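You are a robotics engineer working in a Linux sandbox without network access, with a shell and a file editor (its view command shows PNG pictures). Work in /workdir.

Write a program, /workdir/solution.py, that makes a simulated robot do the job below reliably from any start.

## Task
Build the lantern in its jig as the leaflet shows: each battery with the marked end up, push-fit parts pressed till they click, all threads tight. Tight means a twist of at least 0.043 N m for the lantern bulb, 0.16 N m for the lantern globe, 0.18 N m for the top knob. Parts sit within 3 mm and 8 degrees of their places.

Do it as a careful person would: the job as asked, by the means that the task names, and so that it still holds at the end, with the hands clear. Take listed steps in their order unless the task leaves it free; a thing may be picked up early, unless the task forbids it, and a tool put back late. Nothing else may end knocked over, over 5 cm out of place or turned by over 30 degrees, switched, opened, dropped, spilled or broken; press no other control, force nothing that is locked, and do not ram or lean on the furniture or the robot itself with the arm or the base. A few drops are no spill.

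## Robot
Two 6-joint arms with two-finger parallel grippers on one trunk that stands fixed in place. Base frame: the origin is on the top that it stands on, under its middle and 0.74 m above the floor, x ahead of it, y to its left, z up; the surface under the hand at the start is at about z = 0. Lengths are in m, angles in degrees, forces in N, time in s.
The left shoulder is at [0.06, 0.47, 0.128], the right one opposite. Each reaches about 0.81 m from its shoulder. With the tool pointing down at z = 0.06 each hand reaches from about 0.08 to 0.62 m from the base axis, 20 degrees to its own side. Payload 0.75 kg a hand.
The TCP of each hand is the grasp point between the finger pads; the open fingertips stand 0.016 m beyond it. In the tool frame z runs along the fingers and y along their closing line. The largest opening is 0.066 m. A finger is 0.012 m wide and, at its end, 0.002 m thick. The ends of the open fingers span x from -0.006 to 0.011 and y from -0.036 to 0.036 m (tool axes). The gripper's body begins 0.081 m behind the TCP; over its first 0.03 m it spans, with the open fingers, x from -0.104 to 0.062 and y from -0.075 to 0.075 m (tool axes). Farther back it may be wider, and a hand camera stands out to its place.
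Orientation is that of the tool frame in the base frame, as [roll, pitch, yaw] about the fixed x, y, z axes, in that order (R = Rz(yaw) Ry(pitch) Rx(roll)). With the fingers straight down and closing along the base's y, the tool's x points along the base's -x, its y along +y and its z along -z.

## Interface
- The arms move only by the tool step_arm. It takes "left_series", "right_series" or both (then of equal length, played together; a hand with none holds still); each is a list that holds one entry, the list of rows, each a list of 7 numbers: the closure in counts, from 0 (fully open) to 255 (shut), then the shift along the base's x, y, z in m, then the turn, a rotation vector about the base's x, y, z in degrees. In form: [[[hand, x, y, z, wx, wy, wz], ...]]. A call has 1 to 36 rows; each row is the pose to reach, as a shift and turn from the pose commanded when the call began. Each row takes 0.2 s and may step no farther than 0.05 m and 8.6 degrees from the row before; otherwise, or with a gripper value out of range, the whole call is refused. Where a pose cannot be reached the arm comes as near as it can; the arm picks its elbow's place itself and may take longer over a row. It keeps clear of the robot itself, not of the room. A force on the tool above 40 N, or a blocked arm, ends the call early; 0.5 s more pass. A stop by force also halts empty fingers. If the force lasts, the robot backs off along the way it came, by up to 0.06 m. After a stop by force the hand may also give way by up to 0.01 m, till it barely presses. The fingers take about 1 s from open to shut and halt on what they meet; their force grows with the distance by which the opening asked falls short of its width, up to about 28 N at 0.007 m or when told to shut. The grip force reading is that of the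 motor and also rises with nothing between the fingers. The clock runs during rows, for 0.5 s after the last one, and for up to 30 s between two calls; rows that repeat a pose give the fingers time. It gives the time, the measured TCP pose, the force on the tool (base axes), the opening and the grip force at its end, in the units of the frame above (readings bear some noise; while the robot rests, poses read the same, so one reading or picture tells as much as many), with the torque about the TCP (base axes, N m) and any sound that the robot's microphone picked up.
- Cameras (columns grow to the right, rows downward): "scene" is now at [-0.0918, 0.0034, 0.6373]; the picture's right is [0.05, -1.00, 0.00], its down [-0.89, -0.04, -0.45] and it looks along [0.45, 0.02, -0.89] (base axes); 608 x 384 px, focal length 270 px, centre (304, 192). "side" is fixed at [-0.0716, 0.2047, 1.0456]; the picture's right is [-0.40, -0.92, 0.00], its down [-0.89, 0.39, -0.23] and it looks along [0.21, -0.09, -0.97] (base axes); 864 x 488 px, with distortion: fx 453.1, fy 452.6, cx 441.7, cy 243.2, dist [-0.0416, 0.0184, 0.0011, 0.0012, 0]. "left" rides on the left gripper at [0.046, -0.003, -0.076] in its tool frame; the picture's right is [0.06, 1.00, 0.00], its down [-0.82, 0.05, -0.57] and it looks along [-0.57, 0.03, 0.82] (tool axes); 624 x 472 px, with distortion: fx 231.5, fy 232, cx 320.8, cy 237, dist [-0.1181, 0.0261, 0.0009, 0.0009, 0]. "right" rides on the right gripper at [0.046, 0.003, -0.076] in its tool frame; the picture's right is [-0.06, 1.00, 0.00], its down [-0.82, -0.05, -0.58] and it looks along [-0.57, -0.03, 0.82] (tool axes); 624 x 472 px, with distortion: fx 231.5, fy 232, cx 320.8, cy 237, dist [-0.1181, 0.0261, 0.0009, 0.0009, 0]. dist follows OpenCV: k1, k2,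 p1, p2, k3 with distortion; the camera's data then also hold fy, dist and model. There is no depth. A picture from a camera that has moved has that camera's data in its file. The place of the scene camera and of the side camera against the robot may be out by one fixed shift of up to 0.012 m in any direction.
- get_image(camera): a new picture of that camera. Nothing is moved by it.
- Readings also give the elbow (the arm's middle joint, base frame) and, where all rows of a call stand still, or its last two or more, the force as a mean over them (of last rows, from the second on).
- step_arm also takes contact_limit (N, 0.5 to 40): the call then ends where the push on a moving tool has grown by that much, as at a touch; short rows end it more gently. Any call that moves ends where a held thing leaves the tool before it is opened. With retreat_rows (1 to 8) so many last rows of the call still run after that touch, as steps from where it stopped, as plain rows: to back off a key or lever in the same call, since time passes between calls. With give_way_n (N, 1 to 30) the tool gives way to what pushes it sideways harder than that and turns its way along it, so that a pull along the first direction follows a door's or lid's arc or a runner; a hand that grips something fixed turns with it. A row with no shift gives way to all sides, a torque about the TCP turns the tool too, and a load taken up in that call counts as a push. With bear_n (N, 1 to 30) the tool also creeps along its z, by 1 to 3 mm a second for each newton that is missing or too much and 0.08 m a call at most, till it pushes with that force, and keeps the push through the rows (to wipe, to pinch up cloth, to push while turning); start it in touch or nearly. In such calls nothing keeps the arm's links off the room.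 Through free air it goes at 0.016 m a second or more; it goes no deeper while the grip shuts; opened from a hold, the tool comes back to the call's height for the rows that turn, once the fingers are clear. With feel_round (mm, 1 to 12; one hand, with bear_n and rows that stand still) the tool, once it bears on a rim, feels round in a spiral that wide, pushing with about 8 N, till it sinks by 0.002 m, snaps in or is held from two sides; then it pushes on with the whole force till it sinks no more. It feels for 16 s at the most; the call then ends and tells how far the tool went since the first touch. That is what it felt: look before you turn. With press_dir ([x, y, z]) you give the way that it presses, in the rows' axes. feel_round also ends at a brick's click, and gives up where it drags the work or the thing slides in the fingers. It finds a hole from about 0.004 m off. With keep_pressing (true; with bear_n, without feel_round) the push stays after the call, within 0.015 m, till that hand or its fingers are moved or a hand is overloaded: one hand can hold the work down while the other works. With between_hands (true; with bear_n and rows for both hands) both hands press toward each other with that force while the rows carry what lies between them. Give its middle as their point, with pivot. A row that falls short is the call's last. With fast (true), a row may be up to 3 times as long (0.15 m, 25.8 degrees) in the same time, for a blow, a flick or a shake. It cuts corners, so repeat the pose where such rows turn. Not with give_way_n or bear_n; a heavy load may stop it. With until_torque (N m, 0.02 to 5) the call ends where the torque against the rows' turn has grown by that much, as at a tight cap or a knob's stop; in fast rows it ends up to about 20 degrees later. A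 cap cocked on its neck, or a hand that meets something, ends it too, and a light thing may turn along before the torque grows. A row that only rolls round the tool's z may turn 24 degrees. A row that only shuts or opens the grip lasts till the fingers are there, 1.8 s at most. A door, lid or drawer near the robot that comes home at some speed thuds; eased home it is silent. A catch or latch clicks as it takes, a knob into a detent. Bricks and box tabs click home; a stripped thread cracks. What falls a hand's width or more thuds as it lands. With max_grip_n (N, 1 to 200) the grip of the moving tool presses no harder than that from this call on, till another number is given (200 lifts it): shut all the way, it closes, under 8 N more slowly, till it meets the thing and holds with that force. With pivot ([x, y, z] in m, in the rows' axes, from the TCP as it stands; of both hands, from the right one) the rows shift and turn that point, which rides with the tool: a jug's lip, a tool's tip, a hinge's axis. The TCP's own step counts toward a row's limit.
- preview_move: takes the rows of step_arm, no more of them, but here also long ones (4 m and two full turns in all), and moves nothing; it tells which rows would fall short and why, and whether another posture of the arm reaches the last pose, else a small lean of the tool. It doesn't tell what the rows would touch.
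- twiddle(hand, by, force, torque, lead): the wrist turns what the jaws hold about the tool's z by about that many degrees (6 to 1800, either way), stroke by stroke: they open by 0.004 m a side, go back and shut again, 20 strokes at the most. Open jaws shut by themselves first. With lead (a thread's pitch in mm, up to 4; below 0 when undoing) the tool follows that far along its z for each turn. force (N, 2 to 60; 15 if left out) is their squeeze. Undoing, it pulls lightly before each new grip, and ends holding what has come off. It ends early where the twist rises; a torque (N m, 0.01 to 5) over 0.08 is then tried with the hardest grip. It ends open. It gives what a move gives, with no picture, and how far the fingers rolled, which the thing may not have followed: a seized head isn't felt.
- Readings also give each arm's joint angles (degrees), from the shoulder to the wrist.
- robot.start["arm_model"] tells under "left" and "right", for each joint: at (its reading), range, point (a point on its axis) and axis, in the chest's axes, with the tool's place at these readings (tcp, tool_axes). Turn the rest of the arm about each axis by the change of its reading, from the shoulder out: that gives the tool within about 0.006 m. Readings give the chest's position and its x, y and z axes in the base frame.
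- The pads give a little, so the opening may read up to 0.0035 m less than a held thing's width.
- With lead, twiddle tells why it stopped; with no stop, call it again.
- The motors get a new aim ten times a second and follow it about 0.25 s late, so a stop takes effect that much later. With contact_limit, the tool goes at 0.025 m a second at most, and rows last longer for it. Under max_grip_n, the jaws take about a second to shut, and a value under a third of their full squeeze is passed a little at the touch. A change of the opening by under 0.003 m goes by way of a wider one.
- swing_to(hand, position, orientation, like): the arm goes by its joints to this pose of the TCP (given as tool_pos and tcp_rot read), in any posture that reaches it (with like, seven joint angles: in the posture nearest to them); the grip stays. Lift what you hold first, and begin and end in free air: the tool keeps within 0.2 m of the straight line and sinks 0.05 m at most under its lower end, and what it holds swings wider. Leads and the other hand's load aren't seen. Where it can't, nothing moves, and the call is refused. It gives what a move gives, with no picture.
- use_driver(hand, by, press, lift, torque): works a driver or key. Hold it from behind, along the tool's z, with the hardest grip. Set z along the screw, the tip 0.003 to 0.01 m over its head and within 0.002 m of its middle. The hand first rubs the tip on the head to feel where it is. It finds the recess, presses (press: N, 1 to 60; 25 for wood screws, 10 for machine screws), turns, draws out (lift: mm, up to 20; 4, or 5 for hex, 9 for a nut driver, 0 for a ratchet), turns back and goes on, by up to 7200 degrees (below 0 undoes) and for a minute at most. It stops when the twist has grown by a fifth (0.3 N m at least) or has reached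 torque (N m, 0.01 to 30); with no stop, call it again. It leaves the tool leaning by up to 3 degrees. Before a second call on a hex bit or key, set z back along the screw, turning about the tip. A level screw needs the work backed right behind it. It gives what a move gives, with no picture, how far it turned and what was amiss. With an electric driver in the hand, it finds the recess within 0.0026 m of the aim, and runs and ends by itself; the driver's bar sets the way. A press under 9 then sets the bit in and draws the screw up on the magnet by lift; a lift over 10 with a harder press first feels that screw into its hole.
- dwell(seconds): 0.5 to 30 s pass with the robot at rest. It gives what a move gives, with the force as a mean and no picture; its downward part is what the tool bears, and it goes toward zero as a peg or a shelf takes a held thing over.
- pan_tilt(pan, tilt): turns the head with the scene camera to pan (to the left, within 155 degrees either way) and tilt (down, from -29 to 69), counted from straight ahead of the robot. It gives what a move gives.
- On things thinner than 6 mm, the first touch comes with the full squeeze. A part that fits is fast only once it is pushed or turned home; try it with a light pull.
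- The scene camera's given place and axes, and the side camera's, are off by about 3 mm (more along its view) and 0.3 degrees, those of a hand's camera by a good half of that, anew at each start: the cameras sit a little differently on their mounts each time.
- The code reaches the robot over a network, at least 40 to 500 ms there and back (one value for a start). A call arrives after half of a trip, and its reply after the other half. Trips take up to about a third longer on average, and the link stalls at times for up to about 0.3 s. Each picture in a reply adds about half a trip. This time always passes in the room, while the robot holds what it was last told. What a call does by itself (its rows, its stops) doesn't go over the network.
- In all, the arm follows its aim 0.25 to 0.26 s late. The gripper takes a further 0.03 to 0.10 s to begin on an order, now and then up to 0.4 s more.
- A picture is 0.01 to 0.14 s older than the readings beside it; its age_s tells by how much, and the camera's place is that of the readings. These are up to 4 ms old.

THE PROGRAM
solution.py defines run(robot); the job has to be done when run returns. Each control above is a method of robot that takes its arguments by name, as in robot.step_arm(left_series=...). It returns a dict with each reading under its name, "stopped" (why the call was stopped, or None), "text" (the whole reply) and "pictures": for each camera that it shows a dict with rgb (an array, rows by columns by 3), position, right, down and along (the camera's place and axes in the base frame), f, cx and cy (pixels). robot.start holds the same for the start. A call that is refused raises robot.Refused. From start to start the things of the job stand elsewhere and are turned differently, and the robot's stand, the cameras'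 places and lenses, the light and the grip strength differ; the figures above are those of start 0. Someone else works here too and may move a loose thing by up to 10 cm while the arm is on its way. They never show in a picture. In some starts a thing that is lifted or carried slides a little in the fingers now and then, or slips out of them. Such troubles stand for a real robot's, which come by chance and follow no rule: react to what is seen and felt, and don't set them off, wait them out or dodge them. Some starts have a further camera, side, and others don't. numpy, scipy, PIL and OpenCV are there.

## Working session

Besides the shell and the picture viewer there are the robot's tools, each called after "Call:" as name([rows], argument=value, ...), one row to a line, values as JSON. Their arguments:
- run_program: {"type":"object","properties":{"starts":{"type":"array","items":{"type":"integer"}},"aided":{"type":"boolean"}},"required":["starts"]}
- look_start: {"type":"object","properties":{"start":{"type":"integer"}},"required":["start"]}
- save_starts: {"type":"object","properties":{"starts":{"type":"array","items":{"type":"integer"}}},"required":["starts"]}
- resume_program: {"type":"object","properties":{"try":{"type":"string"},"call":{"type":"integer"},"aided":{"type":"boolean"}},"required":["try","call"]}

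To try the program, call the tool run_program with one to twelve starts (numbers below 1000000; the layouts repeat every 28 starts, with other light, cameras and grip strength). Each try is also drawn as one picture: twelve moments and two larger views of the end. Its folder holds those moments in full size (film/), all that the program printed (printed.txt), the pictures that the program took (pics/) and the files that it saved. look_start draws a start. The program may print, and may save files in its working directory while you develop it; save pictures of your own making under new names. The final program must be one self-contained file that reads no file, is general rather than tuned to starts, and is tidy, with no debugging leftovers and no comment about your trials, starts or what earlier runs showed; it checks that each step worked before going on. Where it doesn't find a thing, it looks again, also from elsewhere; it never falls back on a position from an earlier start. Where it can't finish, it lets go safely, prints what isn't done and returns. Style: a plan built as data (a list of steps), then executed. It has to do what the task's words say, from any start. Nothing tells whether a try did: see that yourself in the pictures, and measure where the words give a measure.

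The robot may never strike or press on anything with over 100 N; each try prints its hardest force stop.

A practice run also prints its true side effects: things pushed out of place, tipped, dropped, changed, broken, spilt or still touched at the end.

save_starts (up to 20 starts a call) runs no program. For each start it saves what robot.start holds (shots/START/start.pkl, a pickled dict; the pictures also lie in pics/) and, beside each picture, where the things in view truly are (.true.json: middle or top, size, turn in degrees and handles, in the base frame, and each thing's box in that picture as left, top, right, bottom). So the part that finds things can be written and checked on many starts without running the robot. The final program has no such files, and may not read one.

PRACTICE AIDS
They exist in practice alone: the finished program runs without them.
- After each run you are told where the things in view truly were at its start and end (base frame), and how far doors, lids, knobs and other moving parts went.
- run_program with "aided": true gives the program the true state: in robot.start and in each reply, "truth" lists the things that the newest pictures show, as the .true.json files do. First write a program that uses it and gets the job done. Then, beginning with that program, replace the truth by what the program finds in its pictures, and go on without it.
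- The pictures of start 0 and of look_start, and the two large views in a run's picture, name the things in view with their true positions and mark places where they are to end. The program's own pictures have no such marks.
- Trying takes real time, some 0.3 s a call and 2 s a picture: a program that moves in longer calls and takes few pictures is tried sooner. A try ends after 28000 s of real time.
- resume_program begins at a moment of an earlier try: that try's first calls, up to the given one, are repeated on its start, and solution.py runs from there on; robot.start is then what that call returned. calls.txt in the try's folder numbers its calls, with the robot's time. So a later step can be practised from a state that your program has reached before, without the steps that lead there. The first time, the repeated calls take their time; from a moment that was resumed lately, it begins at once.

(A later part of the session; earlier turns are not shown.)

```bash
cd /workdir; ls; wc -l src/*.py
```

```text
__pycache__
build.py
dev.py
gb.py
geo0.py
kin0.py
ortho0.py
pics
runs
shots
solution.py
src
start0
t.py
t2.py
t3.py
v
vw.py
   80 src/a_geom.py
  166 src/b_solid.py
   37 src/c_parts.py
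  127 src/d_view.py
   93 src/e_fit.py
  182 src/f_arm.py
   74 src/g_room.py
  156 src/h_cell.py
  915 total
```

```bash
cd /workdir; cat src/a_geom.py src/b_solid.py src/c_parts.py
```

```text
import cv2
import numpy as np
from scipy.spatial import ConvexHull
from scipy.spatial.distance import cdist
from scipy.spatial.transform import Rotation

MM = 0.001
X, Y, Z = np.eye(3)


# ---------------------------------------------------------------- poses

def unit(v):
    return v / np.maximum(np.linalg.norm(v, axis=-1, keepdims=True), 1e-12)


def turn(rotvec):
    return cv2.Rodrigues(np.asarray(rotvec, float))[0]


def turn_of(rot):
    return Rotation.from_matrix(rot).as_rotvec()


def about(axis, degrees):
    return turn(np.asarray(axis) * np.radians(degrees))


def pose(pos=(0, 0, 0), rot=None):
    out = np.eye(4)
    out[:3, 3] = pos
    if rot is not None:
        out[:3, :3] = rot
    return out


def inverse(t):
    return pose(-t[:3, :3].T @ t[:3, 3], t[:3, :3].T)


def apply(t, points):
    return np.asarray(points) @ t[:3, :3].T + t[:3, 3]


def shifted(t, shift):
    return pose(t[:3, 3] + shift, t[:3, :3])


def nudged(t, step):
    """The pose moved by a shift and a rotation vector given in its own axes."""
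    return t @ pose(step[:3], turn(step[3:]))


def gap(start, end):
    """The step with which nudged() takes one pose to another."""
    rel = inverse(start) @ end
    return np.r_[rel[:3, 3], turn_of(rel[:3, :3])]


def swing(a, b):
    """The least rotation that takes direction a to direction b."""
    axis = np.cross(a, b)
    return turn(unit(axis) * np.arctan2(np.linalg.norm(axis), a @ b))


def angle_between(a, b):
    return np.degrees(np.arccos(np.clip(unit(a) @ unit(b), -1, 1)))


def heading(v):
    return np.degrees(np.arctan2(v[1], v[0]))


def wrap(degrees, period=360):
    return (degrees + period / 2) % period - period / 2


def upright(x, y, yaw=0.0, z=0.0):
    return pose((x, y, z), about(Z, yaw))


# ---------------------------------------------------------------- shapes

COLOURS = {
    'table': (165, 205, 170), 'yellow': (225, 175, 35), 'ochre': (170, 125, 20), 'well': (95, 65, 12),
    'black': (58, 58, 56), 'pit': (22, 22, 22), 'white': (228, 230, 215), 'chalk': (170, 175, 160),
    'steel': (170, 175, 168), 'red': (175, 45, 40), 'blue': (40, 90, 170), 'orange': (180, 75, 45),
    'green': (40, 100, 55), 'gold': (225, 220, 130), 'cream': (228, 222, 150), 'slate': (85, 95, 100),
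    'finger': (40, 40, 36), 'glass': (140, 165, 145), 'any': (128, 128, 128)}
COLOUR_ID = {name: i for i, name in enumerate(COLOURS)}
PALETTE = np.array(list(COLOURS.values()), float)


def disc_span(origin, rays, at, radius):
    """Where rays enter and leave an endless upright cylinder."""
    off = origin[:2] - at
    a = np.maximum(rays[:, 0] ** 2 + rays[:, 1] ** 2, 1e-12)
    b = rays[:, :2] @ off / a
    square = b * b - (off @ off - radius * radius) / a
    half = np.sqrt(np.maximum(square, 0))
    return np.where(square > 0, -b - half, np.inf), np.where(square > 0, -b + half, -np.inf)


def slab_span(origin, rays, axis, low, high):
    speed = np.where(np.abs(rays[:, axis]) < 1e-12, 1e-12, rays[:, axis])
    a, b = (low - origin[axis]) / speed, (high - origin[axis]) / speed
    return np.minimum(a, b), np.maximum(a, b)


def box_span(origin, rays, at, half):
    x0, x1 = slab_span(origin, rays, 0, at[0] - half[0], at[0] + half[0])
    y0, y1 = slab_span(origin, rays, 1, at[1] - half[1], at[1] + half[1])
    return np.maximum(x0, y0), np.minimum(x1, y1)


def line(a, b, count):
    steps = (np.arange(count)[:, None] + 0.5) / count
    return a + (b - a) * steps, np.tile(unit(b - a), (count, 1))


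class Outline:
    """A circle (size is a radius) or a rectangle (size is two half sides); lengths in mm."""

    def __init__(self, size, at=(0, 0), corner=0.0):
        self.round = np.ndim(size) == 0
        self.size, self.at, self.corner = np.array(size) * MM, np.array(at) * MM, corner * MM

    def span(self, origin, rays):
        return (disc_span if self.round else box_span)(origin, rays, self.at, self.size)

    def rim(self, z):
        centre = np.r_[self.at, z]
        if self.round:
            count = 20 if self.size < 7.7 * MM else 32 if self.size < 20.5 * MM else 48
            angle = np.arange(count) * 2 * np.pi / count
            ring = np.c_[np.cos(angle), np.sin(angle), 0 * angle]
            return [(centre + self.size * ring, np.cross(Z, ring))]
        sides = []
        for along, across in ((0, 1), (1, 0)):
            run = np.eye(3)[along] * (self.size[along] - self.corner)
            count = 3 if self.size[along] < 12.3 * MM else 12
            for sign in (-1, 1):
                middle = centre + sign * np.eye(3)[across] * self.size[across]
                sides.append(line(middle - run, middle + run, count))
        return sides

    def flanks(self, eye, z0, z1):
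        count = 2 if z1 - z0 < 9.3 * MM else 5 if z1 - z0 < 30.7 * MM else 12
        if self.round:
            off = eye[:2] - self.at
            spread = np.arccos(min(self.size / np.linalg.norm(off), 1.0))
            angles = np.arctan2(off[1], off[0]) + np.array([-spread, spread])
            feet = self.at + self.size * np.c_[np.cos(angles), np.sin(angles)]
        elif self.corner > 1.2 * MM:
            feet = []
        else:
            feet = self.at + self.size * np.array([(1, 1), (1, -1), (-1, 1), (-1, -1)])
        return [line(np.r_[foot, z0], np.r_[foot, z1], count) for foot in feet]


class Prism:
    """An outline drawn out from z0 to z1 (mm), with holes: (outline, z0, z1, colour).

    edges names those worth measuring: top rim, bottom rim, flanks, holes.
    """

    def __init__(self, outline, z0, z1, top, side=None, holes=(), edges='tbfh', trust=1.0):
        self.outline, self.z0, self.z1 = outline, z0 * MM, z1 * MM
        self.top, self.side = COLOUR_ID[top], COLOUR_ID[side or top]
        self.holes = [(o, a * MM, b * MM, COLOUR_ID[c]) for o, a, b, c in holes]
        self.wanted, self.trust = edges, trust

    def cast(self, origin, rays):
        cap, cap_out = slab_span(origin, rays, 2, self.z0, self.z1)
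        wall, wall_out = self.outline.span(origin, rays)
        near, far = np.maximum(cap, wall), np.minimum(cap_out, wall_out)
        colour = np.where(cap >= wall, self.top, self.side)
        for outline, z0, z1, inside in self.holes:
            a0, a1 = slab_span(origin, rays, 2, z0 - 1e-6, z1 + 1e-6)
            b0, b1 = outline.span(origin, rays)
            through = (np.maximum(a0, b0) <= near) & (near < np.minimum(a1, b1))
            near = np.where(through, np.minimum(a1, b1), near)
            colour = np.where(through, inside, colour)
        return np.where((near < far) & (near > 0), near, np.inf), colour

    def edges(self, eye):
        out = []
        if 't' in self.wanted:
            out += self.outline.rim(self.z1)
        if 'b' in self.wanted:
            out += self.outline.rim(self.z0)
        if 'f' in self.wanted:
            out += self.outline.flanks(eye, self.z0, self.z1)
        if 'h' in self.wanted:
            for outline, z0, z1, _ in self.holes:
                out += outline.rim(z1) if z1 >= self.z1 else []
                out += outline.rim(z0) if z0 <= self.z0 else []
        return out


class Body:
    """A list of solids at a pose in the base frame."""

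    def __init__(self, solids, where):
        self.solids, self.where = solids, where

    def cast(self, origin, rays):
        origin, rays = apply(inverse(self.where), origin), rays @ self.where[:3, :3]
        return nearest_hit(self.solids, origin, rays)

    def edges(self, eye):
        """Edge samples in the body's own frame: points, tangents, trust and edge number."""
        eye = apply(inverse(self.where), eye)
        runs = [(p, t, solid.trust) for solid in self.solids for p, t in solid.edges(eye)]
        return (np.vstack([p for p, _, _ in runs]), np.vstack([t for _, t, _ in runs]),
                np.concatenate([np.full(len(p), w) for p, _, w in runs]),
                np.concatenate([np.full(len(p), i) for i, (p, _, _) in enumerate(runs)]))


def nearest_hit(things, origin, rays):
    depth, colour = np.full(len(rays), np.inf), np.full(len(rays), COLOUR_ID['table'])
    for thing in things:
        d, c = thing.cast(origin, rays)
        colour = np.where(d < depth, c, colour)
        depth = np.minimum(d, depth)
    return depth, colour


class Hull:
    """The convex hull of some points (mm); it only hides things."""

    def __init__(self, points, colour):
        self.planes = np.unique(ConvexHull(np.array(points) * MM).equations.round(9), axis=0)
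        self.colour, self.trust = COLOUR_ID[colour], 0.0

    def cast(self, origin, rays):
        speed = rays @ self.planes[:, :3].T
        speed = np.where(np.abs(speed) < 1e-12, 1e-12, speed)
        t = -(self.planes[:, :3] @ origin + self.planes[:, 3]) / speed
        near = np.where(speed < 0, t, -np.inf).max(axis=1)
        far = np.where(speed > 0, t, np.inf).min(axis=1)
        return np.where((near < far) & (far > 0), np.maximum(near, 0), np.inf), np.full(len(rays), self.colour)

    def edges(self, eye):
        return []


# ---------------------------------------------------------------- the parts (mm, standing on z = 0)

def corners(offset):
    return [(sx * offset, sy * offset) for sx in (-1, 1) for sy in (-1, 1)]


def rod(radius, z0, z1, top, side=None, at=(0, 0), **options):
    return Prism(Outline(radius, at), z0, z1, top, side, **options)


def slab(half, z0, z1, top, side=None, at=(0, 0), corner=0.0, **options):
    return Prism(Outline(half, at, corner), z0, z1, top, side, **options)


def bore(size, z0, z1, colour, at=(0, 0)):
    return Outline(size, at), z0, z1, colour


def base_shape():
    wells = corners(23)
    marks = [slab(half, 47, 47.1, 'black', at=(x, y), edges='t', trust=0.4) for x, y in corners(43.7)
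             for half in [(1.3, 5.5), (5.5, 1.3)][:1 + (x * y < 0)]]
    return [slab((56.1, 56.1), 4, 38.4, 'yellow', 'ochre', corner=7, edges='t', trust=0.5,
                 holes=[bore(16.9, 10.4, 99, 'well', at) for at in wells]),
            slab((53.1, 53.1), 38.4, 47, 'yellow', 'ochre', corner=6, edges='th',
                 holes=[bore(16.9, 0, 47, 'ochre', at) for at in wells]),
            rod(4.85, 47, 83.6, 'black', edges='tf'),
            slab((68, 78), 0, 4, 'white', edges=''),
            *[rod(8.1, 10.4, 10.9, 'gold', at=at, edges='t') for at in wells], *marks]


def finger_shape(width):
    outline = [(-3, -0.3, 16.3), (9.5, -0.3, 16.3), (-3, 2.5, 16.3), (9.5, 2.5, 16.3),
               (-15, -0.3, -60), (28, -0.3, -60), (-15, 32, -60), (28, 32, -60)]
    return [Hull([(x, side * (width / MM / 2 + y), z) for x, y, z in outline], 'finger') for side in (-1, 1)]
```

```bash
cd /workdir; cat src/d_view.py src/e_fit.py
```

```text
# ---------------------------------------------------------------- pictures

class View:
    """One picture with its lens and its place (camera to base frame)."""

    def __init__(self, picture):
        self.rgb = np.asarray(picture['rgb'])[..., :3].astype(np.float32)
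        self.smooth = cv2.GaussianBlur(self.rgb, (0, 0), 0.7)
        self.focal = np.array([picture['f'], picture.get('fy', picture['f'])], float)
        self.centre = np.array([picture['cx'], picture['cy']], float) - 0.5
        self.dist = np.array(picture.get('dist', np.zeros(5)), float)
        axes = np.array([picture['right'], picture['down'], picture['along']], float).T
        self.where = pose(picture['position'], Rotation.from_matrix(axes).as_matrix())
        self.size = np.array(self.rgb.shape[1::-1])

    @property
    def eye(self):
        return self.where[:3, 3]

    def distort(self, flat):
        k1, k2, p1, p2, k3 = self.dist
        x, y = flat[..., 0], flat[..., 1]
        r2 = np.minimum(x * x + y * y, 9.0)
        gain = 1 + r2 * (k1 + r2 * (k2 + r2 * k3))
        return np.stack([x * gain + 2 * p1 * x * y + p2 * (r2 + 2 * x * x),
                         y * gain + 2 * p2 * x * y + p1 * (r2 + 2 * y * y)], -1)

    def image_of(self, local):
        """Pixels of points given in the camera's frame."""
        return self.centre + self.focal * self.distort(local[..., :2] / np.maximum(local[..., 2:], 1e-3))

    def project(self, points):
        return self.image_of(apply(inverse(self.where), points))

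    def rays(self, pixels):
        want = (np.asarray(pixels, float) - self.centre) / self.focal
        flat = want.copy()
        for _ in range(12):
            flat = np.clip(flat + want - self.distort(flat), -3, 3)
        return unit(np.concatenate([flat, np.ones_like(flat[..., :1])], -1)) @ self.where[:3, :3].T

    def on_level(self, pixels, z=0.0):
        rays = self.rays(pixels)
        return self.eye + rays * ((z - self.eye[2]) / np.minimum(rays[..., 2:], -1e-3))

    def inside(self, pixels, margin=2):
        return np.all((pixels >= margin) & (pixels <= self.size - 1 - margin), axis=-1)

    def colours(self, pixels):
        grid = np.asarray(pixels, np.float32)
        rows = grid.reshape(len(grid), -1, 2)
        out = cv2.remap(self.smooth, rows[..., 0], rows[..., 1], cv2.INTER_CUBIC, borderMode=cv2.BORDER_REPLICATE)
        return out.reshape(grid.shape[:-1] + (3,))


TONE = np.array([[0.23, 0.23, 0.23], [0.8, -0.8, 0.0], [0.4, 0.4, -0.8]]).T


class Edges:
    """The visible edge samples of a body in a view, and the colour step expected across each."""

    def __init__(self, view, body, others=()):
        self.view = view
        points, tangents, trust, run = body.edges(view.eye)
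        world = apply(body.where, points)
        pixels = view.project(world)
        along = view.project(world + 1e-4 * tangents @ body.where[:3, :3].T) - pixels
        normals = unit(np.c_[-along[:, 1], along[:, 0]])
        rays = np.vstack([unit(world - view.eye), view.rays(pixels - 1.2 * normals), view.rays(pixels + 1.2 * normals)])
        own, own_colour = (a.reshape(3, -1) for a in body.cast(view.eye, rays))
        other, other_colour = (a.reshape(3, -1) for a in nearest_hit(others, view.eye, rays))
        distance = np.linalg.norm(world - view.eye, axis=1)
        colour = np.where(own <= other, own_colour, other_colour)
        self.step = (PALETTE[colour[2]] - PALETTE[colour[1]]) @ TONE
        self.any = (colour[1:] == COLOUR_ID['any']).any(axis=0)
        keep = (view.inside(pixels, 4) & (own[0] > distance - 0.4 * MM) & (other.min(axis=0) > distance - 1.5 * MM)
                & ((np.linalg.norm(self.step, axis=1) > 15) | (self.any & (colour[1] != colour[2])))
                & ((world - view.eye) @ view.where[:3, 2] > 0.02))
        self.step = unit(self.step)
        self.points, self.pixels, self.normals, self.trust, self.run = points, pixels, normals, trust, run
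        self.keep(keep)

    def keep(self, which):
        for name in ('points', 'pixels', 'normals', 'trust', 'run', 'step', 'any'):
            setattr(self, name, getattr(self, name)[which])

    def __len__(self):
        return len(self.points)

    def strength(self, slope):
        """How well colour slopes (samples by places by 3) match the expected steps."""
        size = np.linalg.norm(slope, axis=-1) + 1e-6
        agree = np.where(self.any[:, None], 0.7, np.einsum('nkc,nc->nk', slope, self.step) / size)
        return size * np.clip(agree * 2, 0, 1)

    def search(self, reach):
        """Per sample: how far along its normal the edge lies (pixels), and how clear it is (0 to 1)."""
        offsets = np.arange(-2 * reach - 2, 2 * reach + 3) / 2
        tone = self.view.colours(self.pixels[:, None] + offsets[:, None] * self.normals[:, None]) @ TONE
        strength = self.strength(tone[:, 2:] - tone[:, :-2])
        offsets = offsets[1:-1]
        left, middle, right = strength[:, :-2], strength[:, 1:-1], strength[:, 2:]
        liking = np.sqrt(middle) * ((middle >= left) & (middle > right)) * np.exp(-0.5 * (offsets[1:-1] / reach) ** 2)
        best = np.arange(len(self)), liking.argmax(axis=1)
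        bend = np.minimum(left[best] - 2 * middle[best] + right[best], -1e-6)
        offset = offsets[1:-1][best[1]] + 0.25 * np.clip((left[best] - right[best]) / bend, -1, 1)
        return offset, np.clip((middle[best] - 2.0) / 5, 0, 1) * (liking[best] > 0)

    def best_shift(self, reach):
        """The shift of the whole outline in the picture that fits best, and its score (0 to 1)."""
        reach = int(reach)
        slope_x, slope_y = (cv2.Sobel(self.view.smooth, cv2.CV_32F, *d, scale=0.125) @ TONE for d in ((1, 0), (0, 1)))
        pad = ((reach, reach), (reach, reach), (0, 0))
        slope_x, slope_y = np.pad(slope_x, pad), np.pad(slope_y, pad)
        total = np.zeros((2 * reach + 1, 2 * reach + 1))
        chosen = range(0, len(self), 1 + len(self) // 200)
        for i in chosen:
            u, v = np.round(self.pixels[i]).astype(int)
            window = np.s_[v:v + 2 * reach + 1, u:u + 2 * reach + 1]
            slope = slope_x[window] * self.normals[i, 0] + slope_y[window] * self.normals[i, 1]
            score = 0.6 * np.linalg.norm(slope, axis=-1) if self.any[i] else slope @ self.step[i]
            total += np.clip(score / 10, -0.3, 1)
        total = cv2.GaussianBlur(total, (0, 0), 0.8) / len(chosen)
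        v, u = np.unravel_index(total.argmax(), total.shape)
        return np.array([u - reach, v - reach], float), total[v, u]


# ---------------------------------------------------------------- fitting shapes to pictures

def spread(mm, degrees):
    """A covariance of a pose from its standard deviations (one or three numbers each)."""
    return np.diag(np.r_[np.ones(3) * mm * MM, np.radians(np.ones(3) * degrees)] ** 2)


def carried(cov, rel):
    """A pose covariance seen from a frame that lies at rel in the original one."""
    rot, lever = rel[:3, :3].T, np.cross(rel[:3, 3], np.eye(3))
    move = np.block([[rot, rot @ lever], [np.zeros((3, 3)), rot]])
    return move @ cov @ move.T


class Sighting:
    """The edges of a body as found in one view."""

    def __init__(self, view, body, reach):
        self.view, self.reach = view, reach
        self.edges = Edges(view, body, [b for b in view.others if b.solids is not body.solids])
        self.count = len(self.edges)
        if self.count:
            offset, self.clear = self.edges.search(reach)
            self.found = self.edges.pixels + offset[:, None] * self.edges.normals

    def misses(self, where):
        return ((self.view.project(apply(where, self.edges.points)) - self.found) * self.edges.normals).sum(axis=1)

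    def equations(self, where):
        """Normal equations of the robust fit, for a step in the body's own axes."""
        if not self.count:
            return np.zeros((6, 6)), np.zeros(6)
        miss = self.misses(where)
        slopes = np.array([(self.misses(nudged(where, 1e-6 * step)) - miss) / 1e-6 for step in np.eye(6)])
        weight = self.clear * self.edges.trust / (1 + (miss / (0.25 * self.reach)) ** 2) / 0.6 ** 2
        return (slopes * weight) @ slopes.T, slopes @ (weight * miss)

    def agreement(self, where):
        """The share of the visible outline that the picture confirms."""
        if not self.count:
            return 0.0
        return float(np.average(self.clear * (np.abs(self.misses(where)) < 1.0), weights=self.edges.trust))


class Fit:
    """The pose of a body from one or more views, starting at body.where with covariance prior.

    Each view may be off by its own doubt, the covariance of its camera's pose.
    """

    def __init__(self, body, views, prior, start=None, reaches=(6, 4, 2.5, 2)):
        count = len(views) + 1
        steps = np.zeros((count, 6))
        steps[0] = 0 if start is None else gap(body.where, start)
        stiffness = np.zeros((6 * count, 6 * count))
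        stiffness[:6, :6] = np.linalg.inv(prior)
        for i, view in enumerate(views, 1):
            doubt = carried(view.doubt, inverse(view.where) @ body.where) + spread(0.05, 0.05)
            stiffness[6 * i:6 * i + 6, 6 * i:6 * i + 6] = np.linalg.inv(doubt)
        for reach in reaches:
            self.sightings = [Sighting(view, Body(body.solids, nudged(body.where, steps[0] + steps[i])), reach)
                              for i, view in enumerate(views, 1)]
            for _ in range(3):
                lhs, rhs = stiffness.copy(), stiffness @ steps.ravel()
                for i, sighting in enumerate(self.sightings, 1):
                    h, g = sighting.equations(nudged(body.where, steps[0] + steps[i]))
                    both = np.r_[0:6, 6 * i:6 * i + 6]
                    lhs[np.ix_(both, both)] += np.tile(h, (2, 2))
                    rhs[both] += np.tile(g, 2)
                steps -= np.linalg.solve(lhs, rhs).reshape(count, 6)
        self.step = steps[0]
        self.where = nudged(body.where, steps[0])
        self.cov = np.linalg.inv(lhs)[:6, :6]
        self.seen_at = [nudged(body.where, steps[0] + own) for own in steps[1:]]
        self.agreements = [s.agreement(w) for s, w in zip(self.sightings, self.seen_at)]
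        self.count = sum(s.count for s in self.sightings)
        self.agreement = sum(a * s.count for a, s in zip(self.agreements, self.sightings)) / max(self.count, 1)


def slid_to_match(view, body, reach, level=True):
    """The body's pose slid sideways (or swung about the camera) to where its outline fits best."""
    edges = Edges(view, body, [b for b in view.others if b.solids is not body.solids])
    if len(edges) < 8:
        return body.where, 0.0
    shift, score = edges.best_shift(reach)
    middle = apply(body.where, edges.points.mean(axis=0))
    pixel = view.project(middle)
    if level:
        return shifted(body.where, view.on_level(pixel + shift, middle[2]) - middle), score
    rot = swing(view.rays(pixel), view.rays(pixel + shift))
    return pose(view.eye, rot) @ pose(-view.eye) @ body.where, score
```

```bash
cd /workdir; cat src/f_arm.py src/g_room.py src/h_cell.py
```

```text
# ---------------------------------------------------------------- the arms

UPPER, FORE, HAND, BEND = 0.30585, 0.3, 0.1998, 0.1959
JOINT_LOW = np.radians([-172, -100, 22, -170, 8, -171])
JOINT_HIGH = np.radians([172, 67, 172, 170, 118, 171])
FRICTION = np.radians([0.2, 0.95, 0.62, 0.3, 0.3, 0.3])
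FULL_OPENING = 0.066
DOWN = np.diag([-1.0, 1.0, -1.0])


def tool_down(yaw=0.0, lean=0.0, roll=0.0):
    """Fingers down, the hand's camera looking toward yaw; lean swings the fingers that way too."""
    return about(Z, yaw) @ about(Y, -lean) @ about(X, roll) @ DOWN


def spin(axis, angles):
    out = np.zeros(np.shape(angles) + (3, 3))
    a, b = (axis + 1) % 3, (axis + 2) % 3
    out[..., axis, axis] = 1
    out[..., a, a] = out[..., b, b] = np.cos(angles)
    out[..., b, a], out[..., a, b] = np.sin(angles), -np.sin(angles)
    return out


class Linkage:
    """The geometry of one arm. Joint angles are in radians, without the dummy third joint."""

    def __init__(self, start, name):
        model = start['arm_model'][name]
        self.shoulder = np.round(start['chest position'], 3) + model['point'][1]
        self.sense = np.sign(model['axis'][0][2])

    def chain(self, q):
        """Elbow, wrist, tool pose and forearm rotation, for one posture or an array of them."""
        waist = spin(2, self.sense * q[..., 0])
        elbow = self.shoulder + UPPER * (waist @ spin(1, q[..., 1] + BEND))[..., 2]
        fore = waist @ spin(1, q[..., 1] + q[..., 2]) @ spin(2, self.sense * q[..., 3])
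        wrist = elbow + FORE * fore[..., 2]
        tool = np.zeros(q.shape[:-1] + (4, 4))
        tool[..., :3, :3] = fore @ spin(1, q[..., 4]) @ spin(2, self.sense * q[..., 5])
        tool[..., :3, 3], tool[..., 3, 3] = wrist + HAND * tool[..., :3, 2], 1
        return elbow, wrist, tool, fore

    def tool(self, q):
        return self.chain(q)[2]

    def joints(self, tool, near=None):
        """The posture for a tool pose, or None if it is too far away."""
        x, y, z = tool[:3, 3] - HAND * tool[:3, 2] - self.shoulder
        reach = np.linalg.norm([x, y, z])
        if not 0.1 < reach < UPPER + FORE - 1e-4:
            return None
        fold = np.arccos((reach ** 2 - UPPER ** 2 - FORE ** 2) / (2 * UPPER * FORE))
        lift = np.arctan2(np.hypot(x, y), z) - np.arctan2(FORE * np.sin(fold), UPPER + FORE * np.cos(fold))
        waist = np.arctan2(y, x)
        rot = (spin(2, waist) @ spin(1, lift + fold)).T @ tool[:3, :3]
        q = np.array([waist, lift - BEND, fold + BEND, np.arctan2(rot[1, 2], rot[0, 2]),
                      np.arccos(np.clip(rot[2, 2], -1, 1)), np.arctan2(rot[2, 1], -rot[2, 0])])
        q[[0, 3, 5]] *= self.sense
        if near is not None:
            q[5] = near[5] + wrap(q[5] - near[5], 2 * np.pi)
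        return q


class Arm:
    """One arm: its calibration, what it reads, and moves that make up for the joints' friction.

    error holds the six joint offsets, the wrist's sag and the step from the camera's given mount to its real one.
    """

    def __init__(self, robot, name):
        self.robot, self.name = robot, name
        self.link = Linkage(robot.start, name)
        self.error = np.r_[np.zeros(6), np.radians(0.3), np.zeros(6)]
        self.q, self.held, self.closure = None, None, 0
        self.read(robot.start)
        self.mount = inverse(self.link.tool(self.q)) @ View(robot.start['pictures'][name]).where
        self.command, self.bias = self.q.copy(), np.zeros(6)

    def read(self, reply):
        rot = Rotation.from_euler('xyz', reply[self.name + '_tcp_rot'], degrees=True).as_matrix()
        angles = np.radians(np.delete(reply[self.name + '_joint angles'], 2))
        exact = self.link.joints(pose(reply[self.name + '_tool_pos'], rot), angles)
        self.q = angles if exact is None or np.abs(exact - angles).max() > 0.05 else exact
        self.width = reply[self.name + '_grip_width']
        self.force = np.array(reply.get(self.name + '_mean force', reply[self.name + '_ft_force']))
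        self.reply = reply

    def offsets(self, q, error):
        _, _, tool, fore = self.link.chain(q)
        weight = np.cross(tool[:3, 2], -Z) * error[6]
        return error[:6] + np.r_[0, 0, 0, self.link.sense * fore[:, 2] @ weight, fore[:, 1] @ weight, 0]

    def tool_at(self, q, error=None):
        return self.link.tool(q + self.offsets(q, self.error if error is None else error))

    def camera_at(self, q, error=None):
        error = self.error if error is None else error
        return nudged(self.tool_at(q, error) @ self.mount, error[7:])

    @property
    def tool(self):
        return self.tool_at(self.q)

    def posture(self, tool, near=None, margin=0.0):
        """The joint readings at which the real tool has this pose, or None beyond the joints' range."""
        real = self.link.joints(tool, near)
        if real is None:
            return None
        q = real - self.offsets(real, self.error)
        return q if np.all((q > JOINT_LOW + margin) & (q < JOINT_HIGH - margin)) else None

    def rows(self, commands, closure):
        origin = self.link.tool(self.command)
        return [[closure, *(t[:3, 3] - origin[:3, 3]), *np.degrees(turn_of(t[:3, :3] @ origin[:3, :3].T))]
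                for t in self.link.tool(np.array(commands))]

    def send(self, commands, **options):
        """Plays joint commands, one a row; returns the reason of a stop, or None."""
        before = self.q
        rows = [[float(v) for v in row] for row in self.rows(commands, self.closure)]
        self.read(self.robot.step_arm(**{self.name + '_series': [rows]}, **options))
        if 'commanded pose is now' in self.reply['text'] or 'out of reach' in self.reply['text']:
            self.command = self.q.copy()
            return self.reply['stopped'] or 'fell short'
        self.command = np.array(commands[-1])
        moved = self.q - before
        lag = self.command - self.q
        self.bias = np.where(np.abs(moved) > np.radians(0.15), lag - np.sign(moved) * FRICTION,
                             np.clip(self.bias, lag - FRICTION, lag + FRICTION))
        return self.reply['stopped']

    def follow(self, postures, pace=1.0, **options):
        """Runs through postures on straight lines in joint space, in as few calls as the rows allow."""
        commands, last = [], self.command
        for before, goal in zip([self.q] + list(postures), postures):
            way = goal - before
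            moving = np.abs(way) > np.radians(0.03)
            aim = np.where(moving, goal + self.bias + np.sign(way) * FRICTION, last)
            tools = self.link.tool(np.linspace(last, aim, 21))
            shift = np.linalg.norm(np.diff(tools[:, :3, 3], axis=0), axis=1).max() * 20
            twist = max(np.linalg.norm(gap(a, b)[3:]) for a, b in zip(tools, tools[1:])) * 20
            count = int(max(shift / 0.046, np.degrees(twist) / 8.2) / pace) + 1
            commands += list(np.linspace(last, aim, count + 1)[1:])
            last = aim
        commands += [last] * (len(commands) > 1)
        for i in range(0, len(commands), 20):
            stopped = self.send(commands[i:i + 20], **options)
            if stopped:
                return stopped
        return None

    def straight(self, tool, pace=1.0, **options):
        """Moves the tool on a straight line."""
        start = self.tool
        way = gap(start, tool)
        count = int(max(np.linalg.norm(way[:3]) / 0.04, np.linalg.norm(way[3:]) / 0.14)) + 1
        postures = [self.posture(nudged(start, way * (i + 1) / count), self.q) for i in range(count)]
        if any(q is None for q in postures):
            return 'out of reach'
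        return self.follow(postures, pace, **options)

    def miss(self, tool, tip=(0, 0, 0)):
        """How far a point that rides with the tool is from where it would be at that pose (base axes)."""
        return apply(tool, tip) - apply(self.tool, tip)

    def settle(self, tool, tip=(0, 0, 0), across=0.3 * MM, height=1.0 * MM, degrees=0.4, tries=6):
        """Nudges the joints till the tip is at its place; tells whether it got there."""
        for attempt in range(tries + 1):
            miss = self.miss(tool, tip)
            lean = np.degrees(np.linalg.norm(gap(self.tool, tool)[3:]))
            if np.linalg.norm(miss[:2]) < across and abs(miss[2]) < height and lean < degrees:
                return True
            if attempt == tries or self.straight(tool):
                return False

    def grip(self, width, **options):
        """Opens or shuts the fingers; a width of 0 squeezes."""
        self.closure = float(np.clip(255 * (1 - width / FULL_OPENING), 0, 255))
        return self.send([self.command], **options)


# ---------------------------------------------------------------- keeping clear

def hand_balls(width):
    """Balls (x, y, z, radius; tool frame) that cover the fingers, the gripper's body and its camera."""
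    half, balls = width / MM / 2, [(46, 0, -80, 16)]
    for side in (-1, 1):
        for z, radius, xs in ((13.5, 2.5, (-3, 2.5, 8)), (8, 3, (-3, 2.5, 8)), (1, 4.5, (-3, 2.5, 8)),
                              (-8, 6.5, (-2, 8)), (-19, 9, (-2, 9)), (-33, 12, (-2, 11)), (-50, 16, (0, 14)),
                              (-70, 20, (0, 14))):
            balls += [(x, side * (half + radius), z, radius) for x in xs]
    balls += [(x, y, -96, 16) for x in np.linspace(-89, 47, 8) for y in np.linspace(-60, 60, 7)]
    balls += [(x, y, -135, 36) for x in (-75, -25, 25) for y in (-42, 0, 42)]
    return np.array(balls) * MM


def arm_balls(link, postures, hand):
    """Centres (postures by balls by 3) and radii of balls that cover the hand and the arm's links."""
    elbow, wrist, tool, _ = link.chain(postures)
    on_hand = np.einsum('nij,mj->nmi', tool[:, :3, :3], hand[:, :3]) + tool[:, None, :3, 3]
    fore = wrist[:, None] + (elbow - wrist)[:, None] * np.linspace(0, 1, 9)[:, None]
    upper = elbow[:, None] + (link.shoulder - elbow)[:, None] * np.linspace(0.15, 0.6, 4)[:, None]
    radii = np.r_[hand[:, 3], np.linspace(0.04, 0.055, 9), np.full(4, 0.05)]
    return np.concatenate([on_hand, fore, upper], axis=1), radii


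def distance_to(body, points):
    """Signed distances of points from a body's prisms, holes left aside."""
    local = apply(inverse(body.where), points)
    best = np.full(local.shape[:-1], np.inf)
    for solid in body.solids:
        if solid.z1 - solid.z0 < 1 * MM:
            continue
        off = local[..., :2] - solid.outline.at
        if solid.outline.round:
            across = np.linalg.norm(off, axis=-1) - solid.outline.size
        else:
            off = np.abs(off) - solid.outline.size
            across = np.linalg.norm(np.maximum(off, 0), axis=-1) + np.minimum(off.max(axis=-1), 0)
        along = np.maximum(solid.z0 - local[..., 2], local[..., 2] - solid.z1)
        outside = np.hypot(np.maximum(across, 0), np.maximum(along, 0))
        best = np.minimum(best, outside + np.minimum(np.maximum(across, along), 0))
    return best


def bulk(body):
    """A ball (centre, radius) around a body."""
    z0, z1 = min(s.z0 for s in body.solids), max(s.z1 for s in body.solids)
    wide = max(np.linalg.norm(s.outline.at) + np.linalg.norm(s.outline.size) for s in body.solids)
    return apply(body.where, (0, 0, (z0 + z1) / 2)), np.hypot(wide, (z1 - z0) / 2)


def load_balls(body):
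    """Balls that cover a body, in the frame in which it is placed."""
    balls = []
    for solid in body.solids:
        half = np.r_[np.ones(2) * solid.outline.size, (solid.z1 - solid.z0) / 2]
        radius = np.clip(half.min(), 6 * MM, 17 * MM)
        spans = [np.linspace(-1, 1, int(np.ceil(h / radius * 1.2)) if h > radius else 1) * max(h - radius, 0) for h in half]
        grid = np.stack(np.meshgrid(*spans), -1).reshape(-1, 3) + np.r_[solid.outline.at, (solid.z0 + solid.z1) / 2]
        balls.append(np.c_[apply(body.where, grid), np.full(len(grid), radius)])
    return np.vstack(balls)


def clearance(centres, radii, bodies):
    """The least gap between some balls and some bodies."""
    least = np.inf
    for body in bodies:
        middle, size = bulk(body)
        near = np.linalg.norm(centres - middle, axis=-1) - radii < size + 0.04
        if near.any():
            least = min(least, (distance_to(body, centres[near]) - np.broadcast_to(radii, near.shape)[near]).min())
    return least


# ---------------------------------------------------------------- the robot at its table

class Trouble(Exception):
    """A step did not work out."""


class Thing(Body):
    """A part or a fixture, with what is known of its place."""

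    def __init__(self, kind, solids, where):
        super().__init__(solids, where)
        self.kind = kind


class Cell:
    """Both arms, the cameras and the things on the table."""

    def __init__(self, robot):
        self.robot = robot
        self.left, self.right = Arm(robot, 'left'), Arm(robot, 'right')
        self.arms = [self.left, self.right]
        self.things = []
        self.fixtures = [Body([rod(52, 0, 75, 'black'), rod(30, 0, 500, 'black'),
                               rod(40, 250, 700, 'black', at=(-60, 0))], pose())]
        self.fixtures += [Body([rod(108, 0, 25, 'black'), rod(72, 0, 150, 'black')], upright(*arm.link.shoulder[:2]))
                          for arm in self.arms]

    def other(self, arm):
        return self.right if arm is self.left else self.left

    def loose(self):
        """The things that no hand holds."""
        return [t for t in self.things if all(t is not arm.held for arm in self.arms)]

    def balls(self, arm, postures, width=None, load=True):
        hand = hand_balls(arm.width if width is None else width)
        if arm.held and load:
            hand = np.vstack([hand, load_balls(Body(arm.held.solids, arm.in_hand))])
        postures = np.atleast_2d(postures)
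        return arm_balls(arm.link, postures + arm.offsets(postures[-1], arm.error), hand)

    def room(self, arm, postures, width=None, spare=(), load=True, table=True, partner=True):
        """The least gap that the arm leaves to anything in these postures."""
        centres, radii = self.balls(arm, postures, width, load)
        least = clearance(centres, radii, self.fixtures + [t for t in self.loose() if t not in spare])
        least = min(least, (centres[..., 2] - radii)[:, 0 if table else len(hand_balls(0)) - 65:].min())
        if partner:
            others, sizes = self.balls(self.other(arm), self.other(arm).q)
            reach = np.linalg.norm(centres[:, None, ::8] - others[0, ::8, None], axis=-1).min(axis=(1, 2)) < 0.25
            for these in centres[reach]:
                least = min(least, (cdist(these, others[0]) - radii[:, None] - sizes).min())
        return least

    def detours(self, arm, goal):
        """Lists of postures that lead to the goal by way of places higher up, shortest first."""
        def via(share, radius, height, aside):
            q = arm.q + share * (goal - arm.q)
            rot = about(Z, aside) @ arm.link.tool(q)[:3, :3]
            wrist = arm.link.shoulder + about(Z, aside) @ spin(2, arm.link.sense * q[0]) @ (radius, 0, height)
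            return arm.posture(pose(wrist + HAND * rot[:, 2], rot), q)

        ways = [[goal]]
        for radius, height in ((0.5, 0.32), (0.44, 0.39), (0.4, 0.33), (0.34, 0.42), (0.28, 0.34), (0.54, 0.25)):
            for aside in (0, -20, 20, -40, 40):
                first, middle, last = (via(share, radius, height, aside) for share in (0, 0.5, 1))
                ways += [[first, goal], [middle, goal], [last, goal], [first, last, goal]]
        ways = [way for way in ways if all(q is not None for q in way)]
        effort = np.array([1, 1, 1, 0.3, 0.5, 0.2])
        return sorted(ways, key=lambda way: np.linalg.norm(np.diff([arm.q] + way, axis=0) * effort, axis=1).sum()
                      + 0.1 * len(way))

    def travel(self, arm, goal, wanted=0.025):
        """Takes the arm to a posture on a way that keeps clear of everything."""
        wanted = min(wanted, 0.9 * self.room(arm, [arm.q, goal]))
        best, best_room = None, 0.0
        for way in self.detours(arm, goal):
            path = [np.linspace(a, b, int(np.abs(b - a)[:5].max() / 0.04 + abs(b - a)[5] / 0.2) + 2)
                    for a, b in zip([arm.q] + way, way)]
            room = self.room(arm, np.vstack(path))
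            if room > best_room:
                best, best_room = way, room
            if room >= wanted:
                break
        if best is None or best_room < 0.3 * wanted:
            raise Trouble(f'the {arm.name} arm finds no free way')
        stopped = arm.follow([q for q in best for _ in range(1 + (q is not goal))])
        if stopped:
            raise Trouble(f'the {arm.name} arm was stopped on its way: {stopped}')

    def look(self, arm):
        """A new picture from a hand's camera, placed by the arm's calibration."""
        view = View(self.robot.get_image(camera=arm.name)['pictures'][arm.name])
        exact = arm.link.joints(view.where @ inverse(arm.mount), arm.q)
        arm.q = view.q = arm.q if exact is None else exact
        view.arm, view.where = arm, arm.camera_at(arm.q)
        view.doubt = spread(0.5, 0.2)
        view.others = [Body(finger_shape(a.width), a.tool) for a in self.arms] + self.loose()
        view.others += [Body(a.held.solids, a.tool @ a.in_hand) for a in self.arms if a.held]
        return view


class Calibration:
    """Finds the arms' errors and the base's place from pictures of the base taken in many postures."""

    def __init__(self, cell, base):
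        self.cell, self.base, self.first_guess, self.records = cell, base, base.where, []
        arm = np.r_[np.radians([1, 1, 1, 3, 3, 3, 0.15]), np.full(3, 1.5 * MM), np.radians([0.2] * 3)]
        self.scale = np.r_[arm, arm, 15 * MM, 15 * MM, 0.7 * MM, np.radians([0.05, 0.05, 3])]
        self.expected = np.r_[cell.left.error, cell.right.error, np.zeros(6)]
        self.state, self.cov = self.expected.copy(), np.diag(self.scale ** 2)

    def predict(self, arm, q, state):
        """The base's pose in a hand camera's frame."""
        error = state[:13] if arm is self.cell.left else state[13:26]
        return inverse(arm.camera_at(q, error)) @ nudged(self.first_guess, state[26:])

    def slopes(self, arm, q):
        here = self.predict(arm, q, self.state)
        out = np.zeros((6, len(self.state)))
        for i in np.r_[np.arange(13) + 13 * (arm is self.cell.right), 26:32]:
            out[:, i] = gap(here, self.predict(arm, q, self.state + 1e-6 * np.eye(len(self.state))[i])) / 1e-6
        return here, out

    def add(self, view):
        """Takes in one picture; tells whether the base was recognised in it."""
        _, slopes = self.slopes(view.arm, view.q)
        prior = slopes @ self.cov @ slopes.T + spread(0.3, 0.15)
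        view.doubt, view.others = spread(0, 0), [b for b in view.others if not isinstance(b, Thing)]
        unsure = np.sqrt(np.trace(prior[:3, :3])) * view.focal[0] / np.linalg.norm(view.eye - self.base.where[:3, 3])
        start, _ = slid_to_match(view, self.base, min(8 + 3 * unsure, 60), level=False)
        fit = Fit(self.base, [view], prior, start, reaches=(9, 6, 4, 2.5, 2))
        if fit.count < 60 or fit.agreement < 0.55:
            return False
        lhs, rhs = fit.sightings[0].equations(fit.where)
        damping = np.linalg.inv(np.eye(6) + lhs @ spread(0.2, 0.08))
        self.records.append((view.arm, view.q, inverse(view.where) @ fit.where, damping @ lhs, damping @ rhs))
        self.solve()
        return True

    def solve(self):
        for _ in range(2):
            lhs, rhs = np.diag(self.scale ** -2), (self.state - self.expected) / self.scale ** 2
            self.misfits = []
            for arm, q, seen, h, g in self.records:
                here, slopes = self.slopes(arm, q)
                miss = gap(seen, here)
                self.misfits.append(np.sqrt(miss @ h @ miss / 6))
                weight = 1 if seen is self.records[-1][2] and not _ else 1 / (1 + (self.misfits[-1] / 4) ** 2)
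                lhs += weight * slopes.T @ h @ slopes
                rhs += weight * slopes.T @ (h @ miss + g)
            self.cov = np.linalg.inv(lhs)
            self.state -= self.cov @ rhs
        self.cell.left.error, self.cell.right.error = self.state[:13].copy(), self.state[13:26].copy()
        self.base.where = nudged(self.first_guess, self.state[26:])
```

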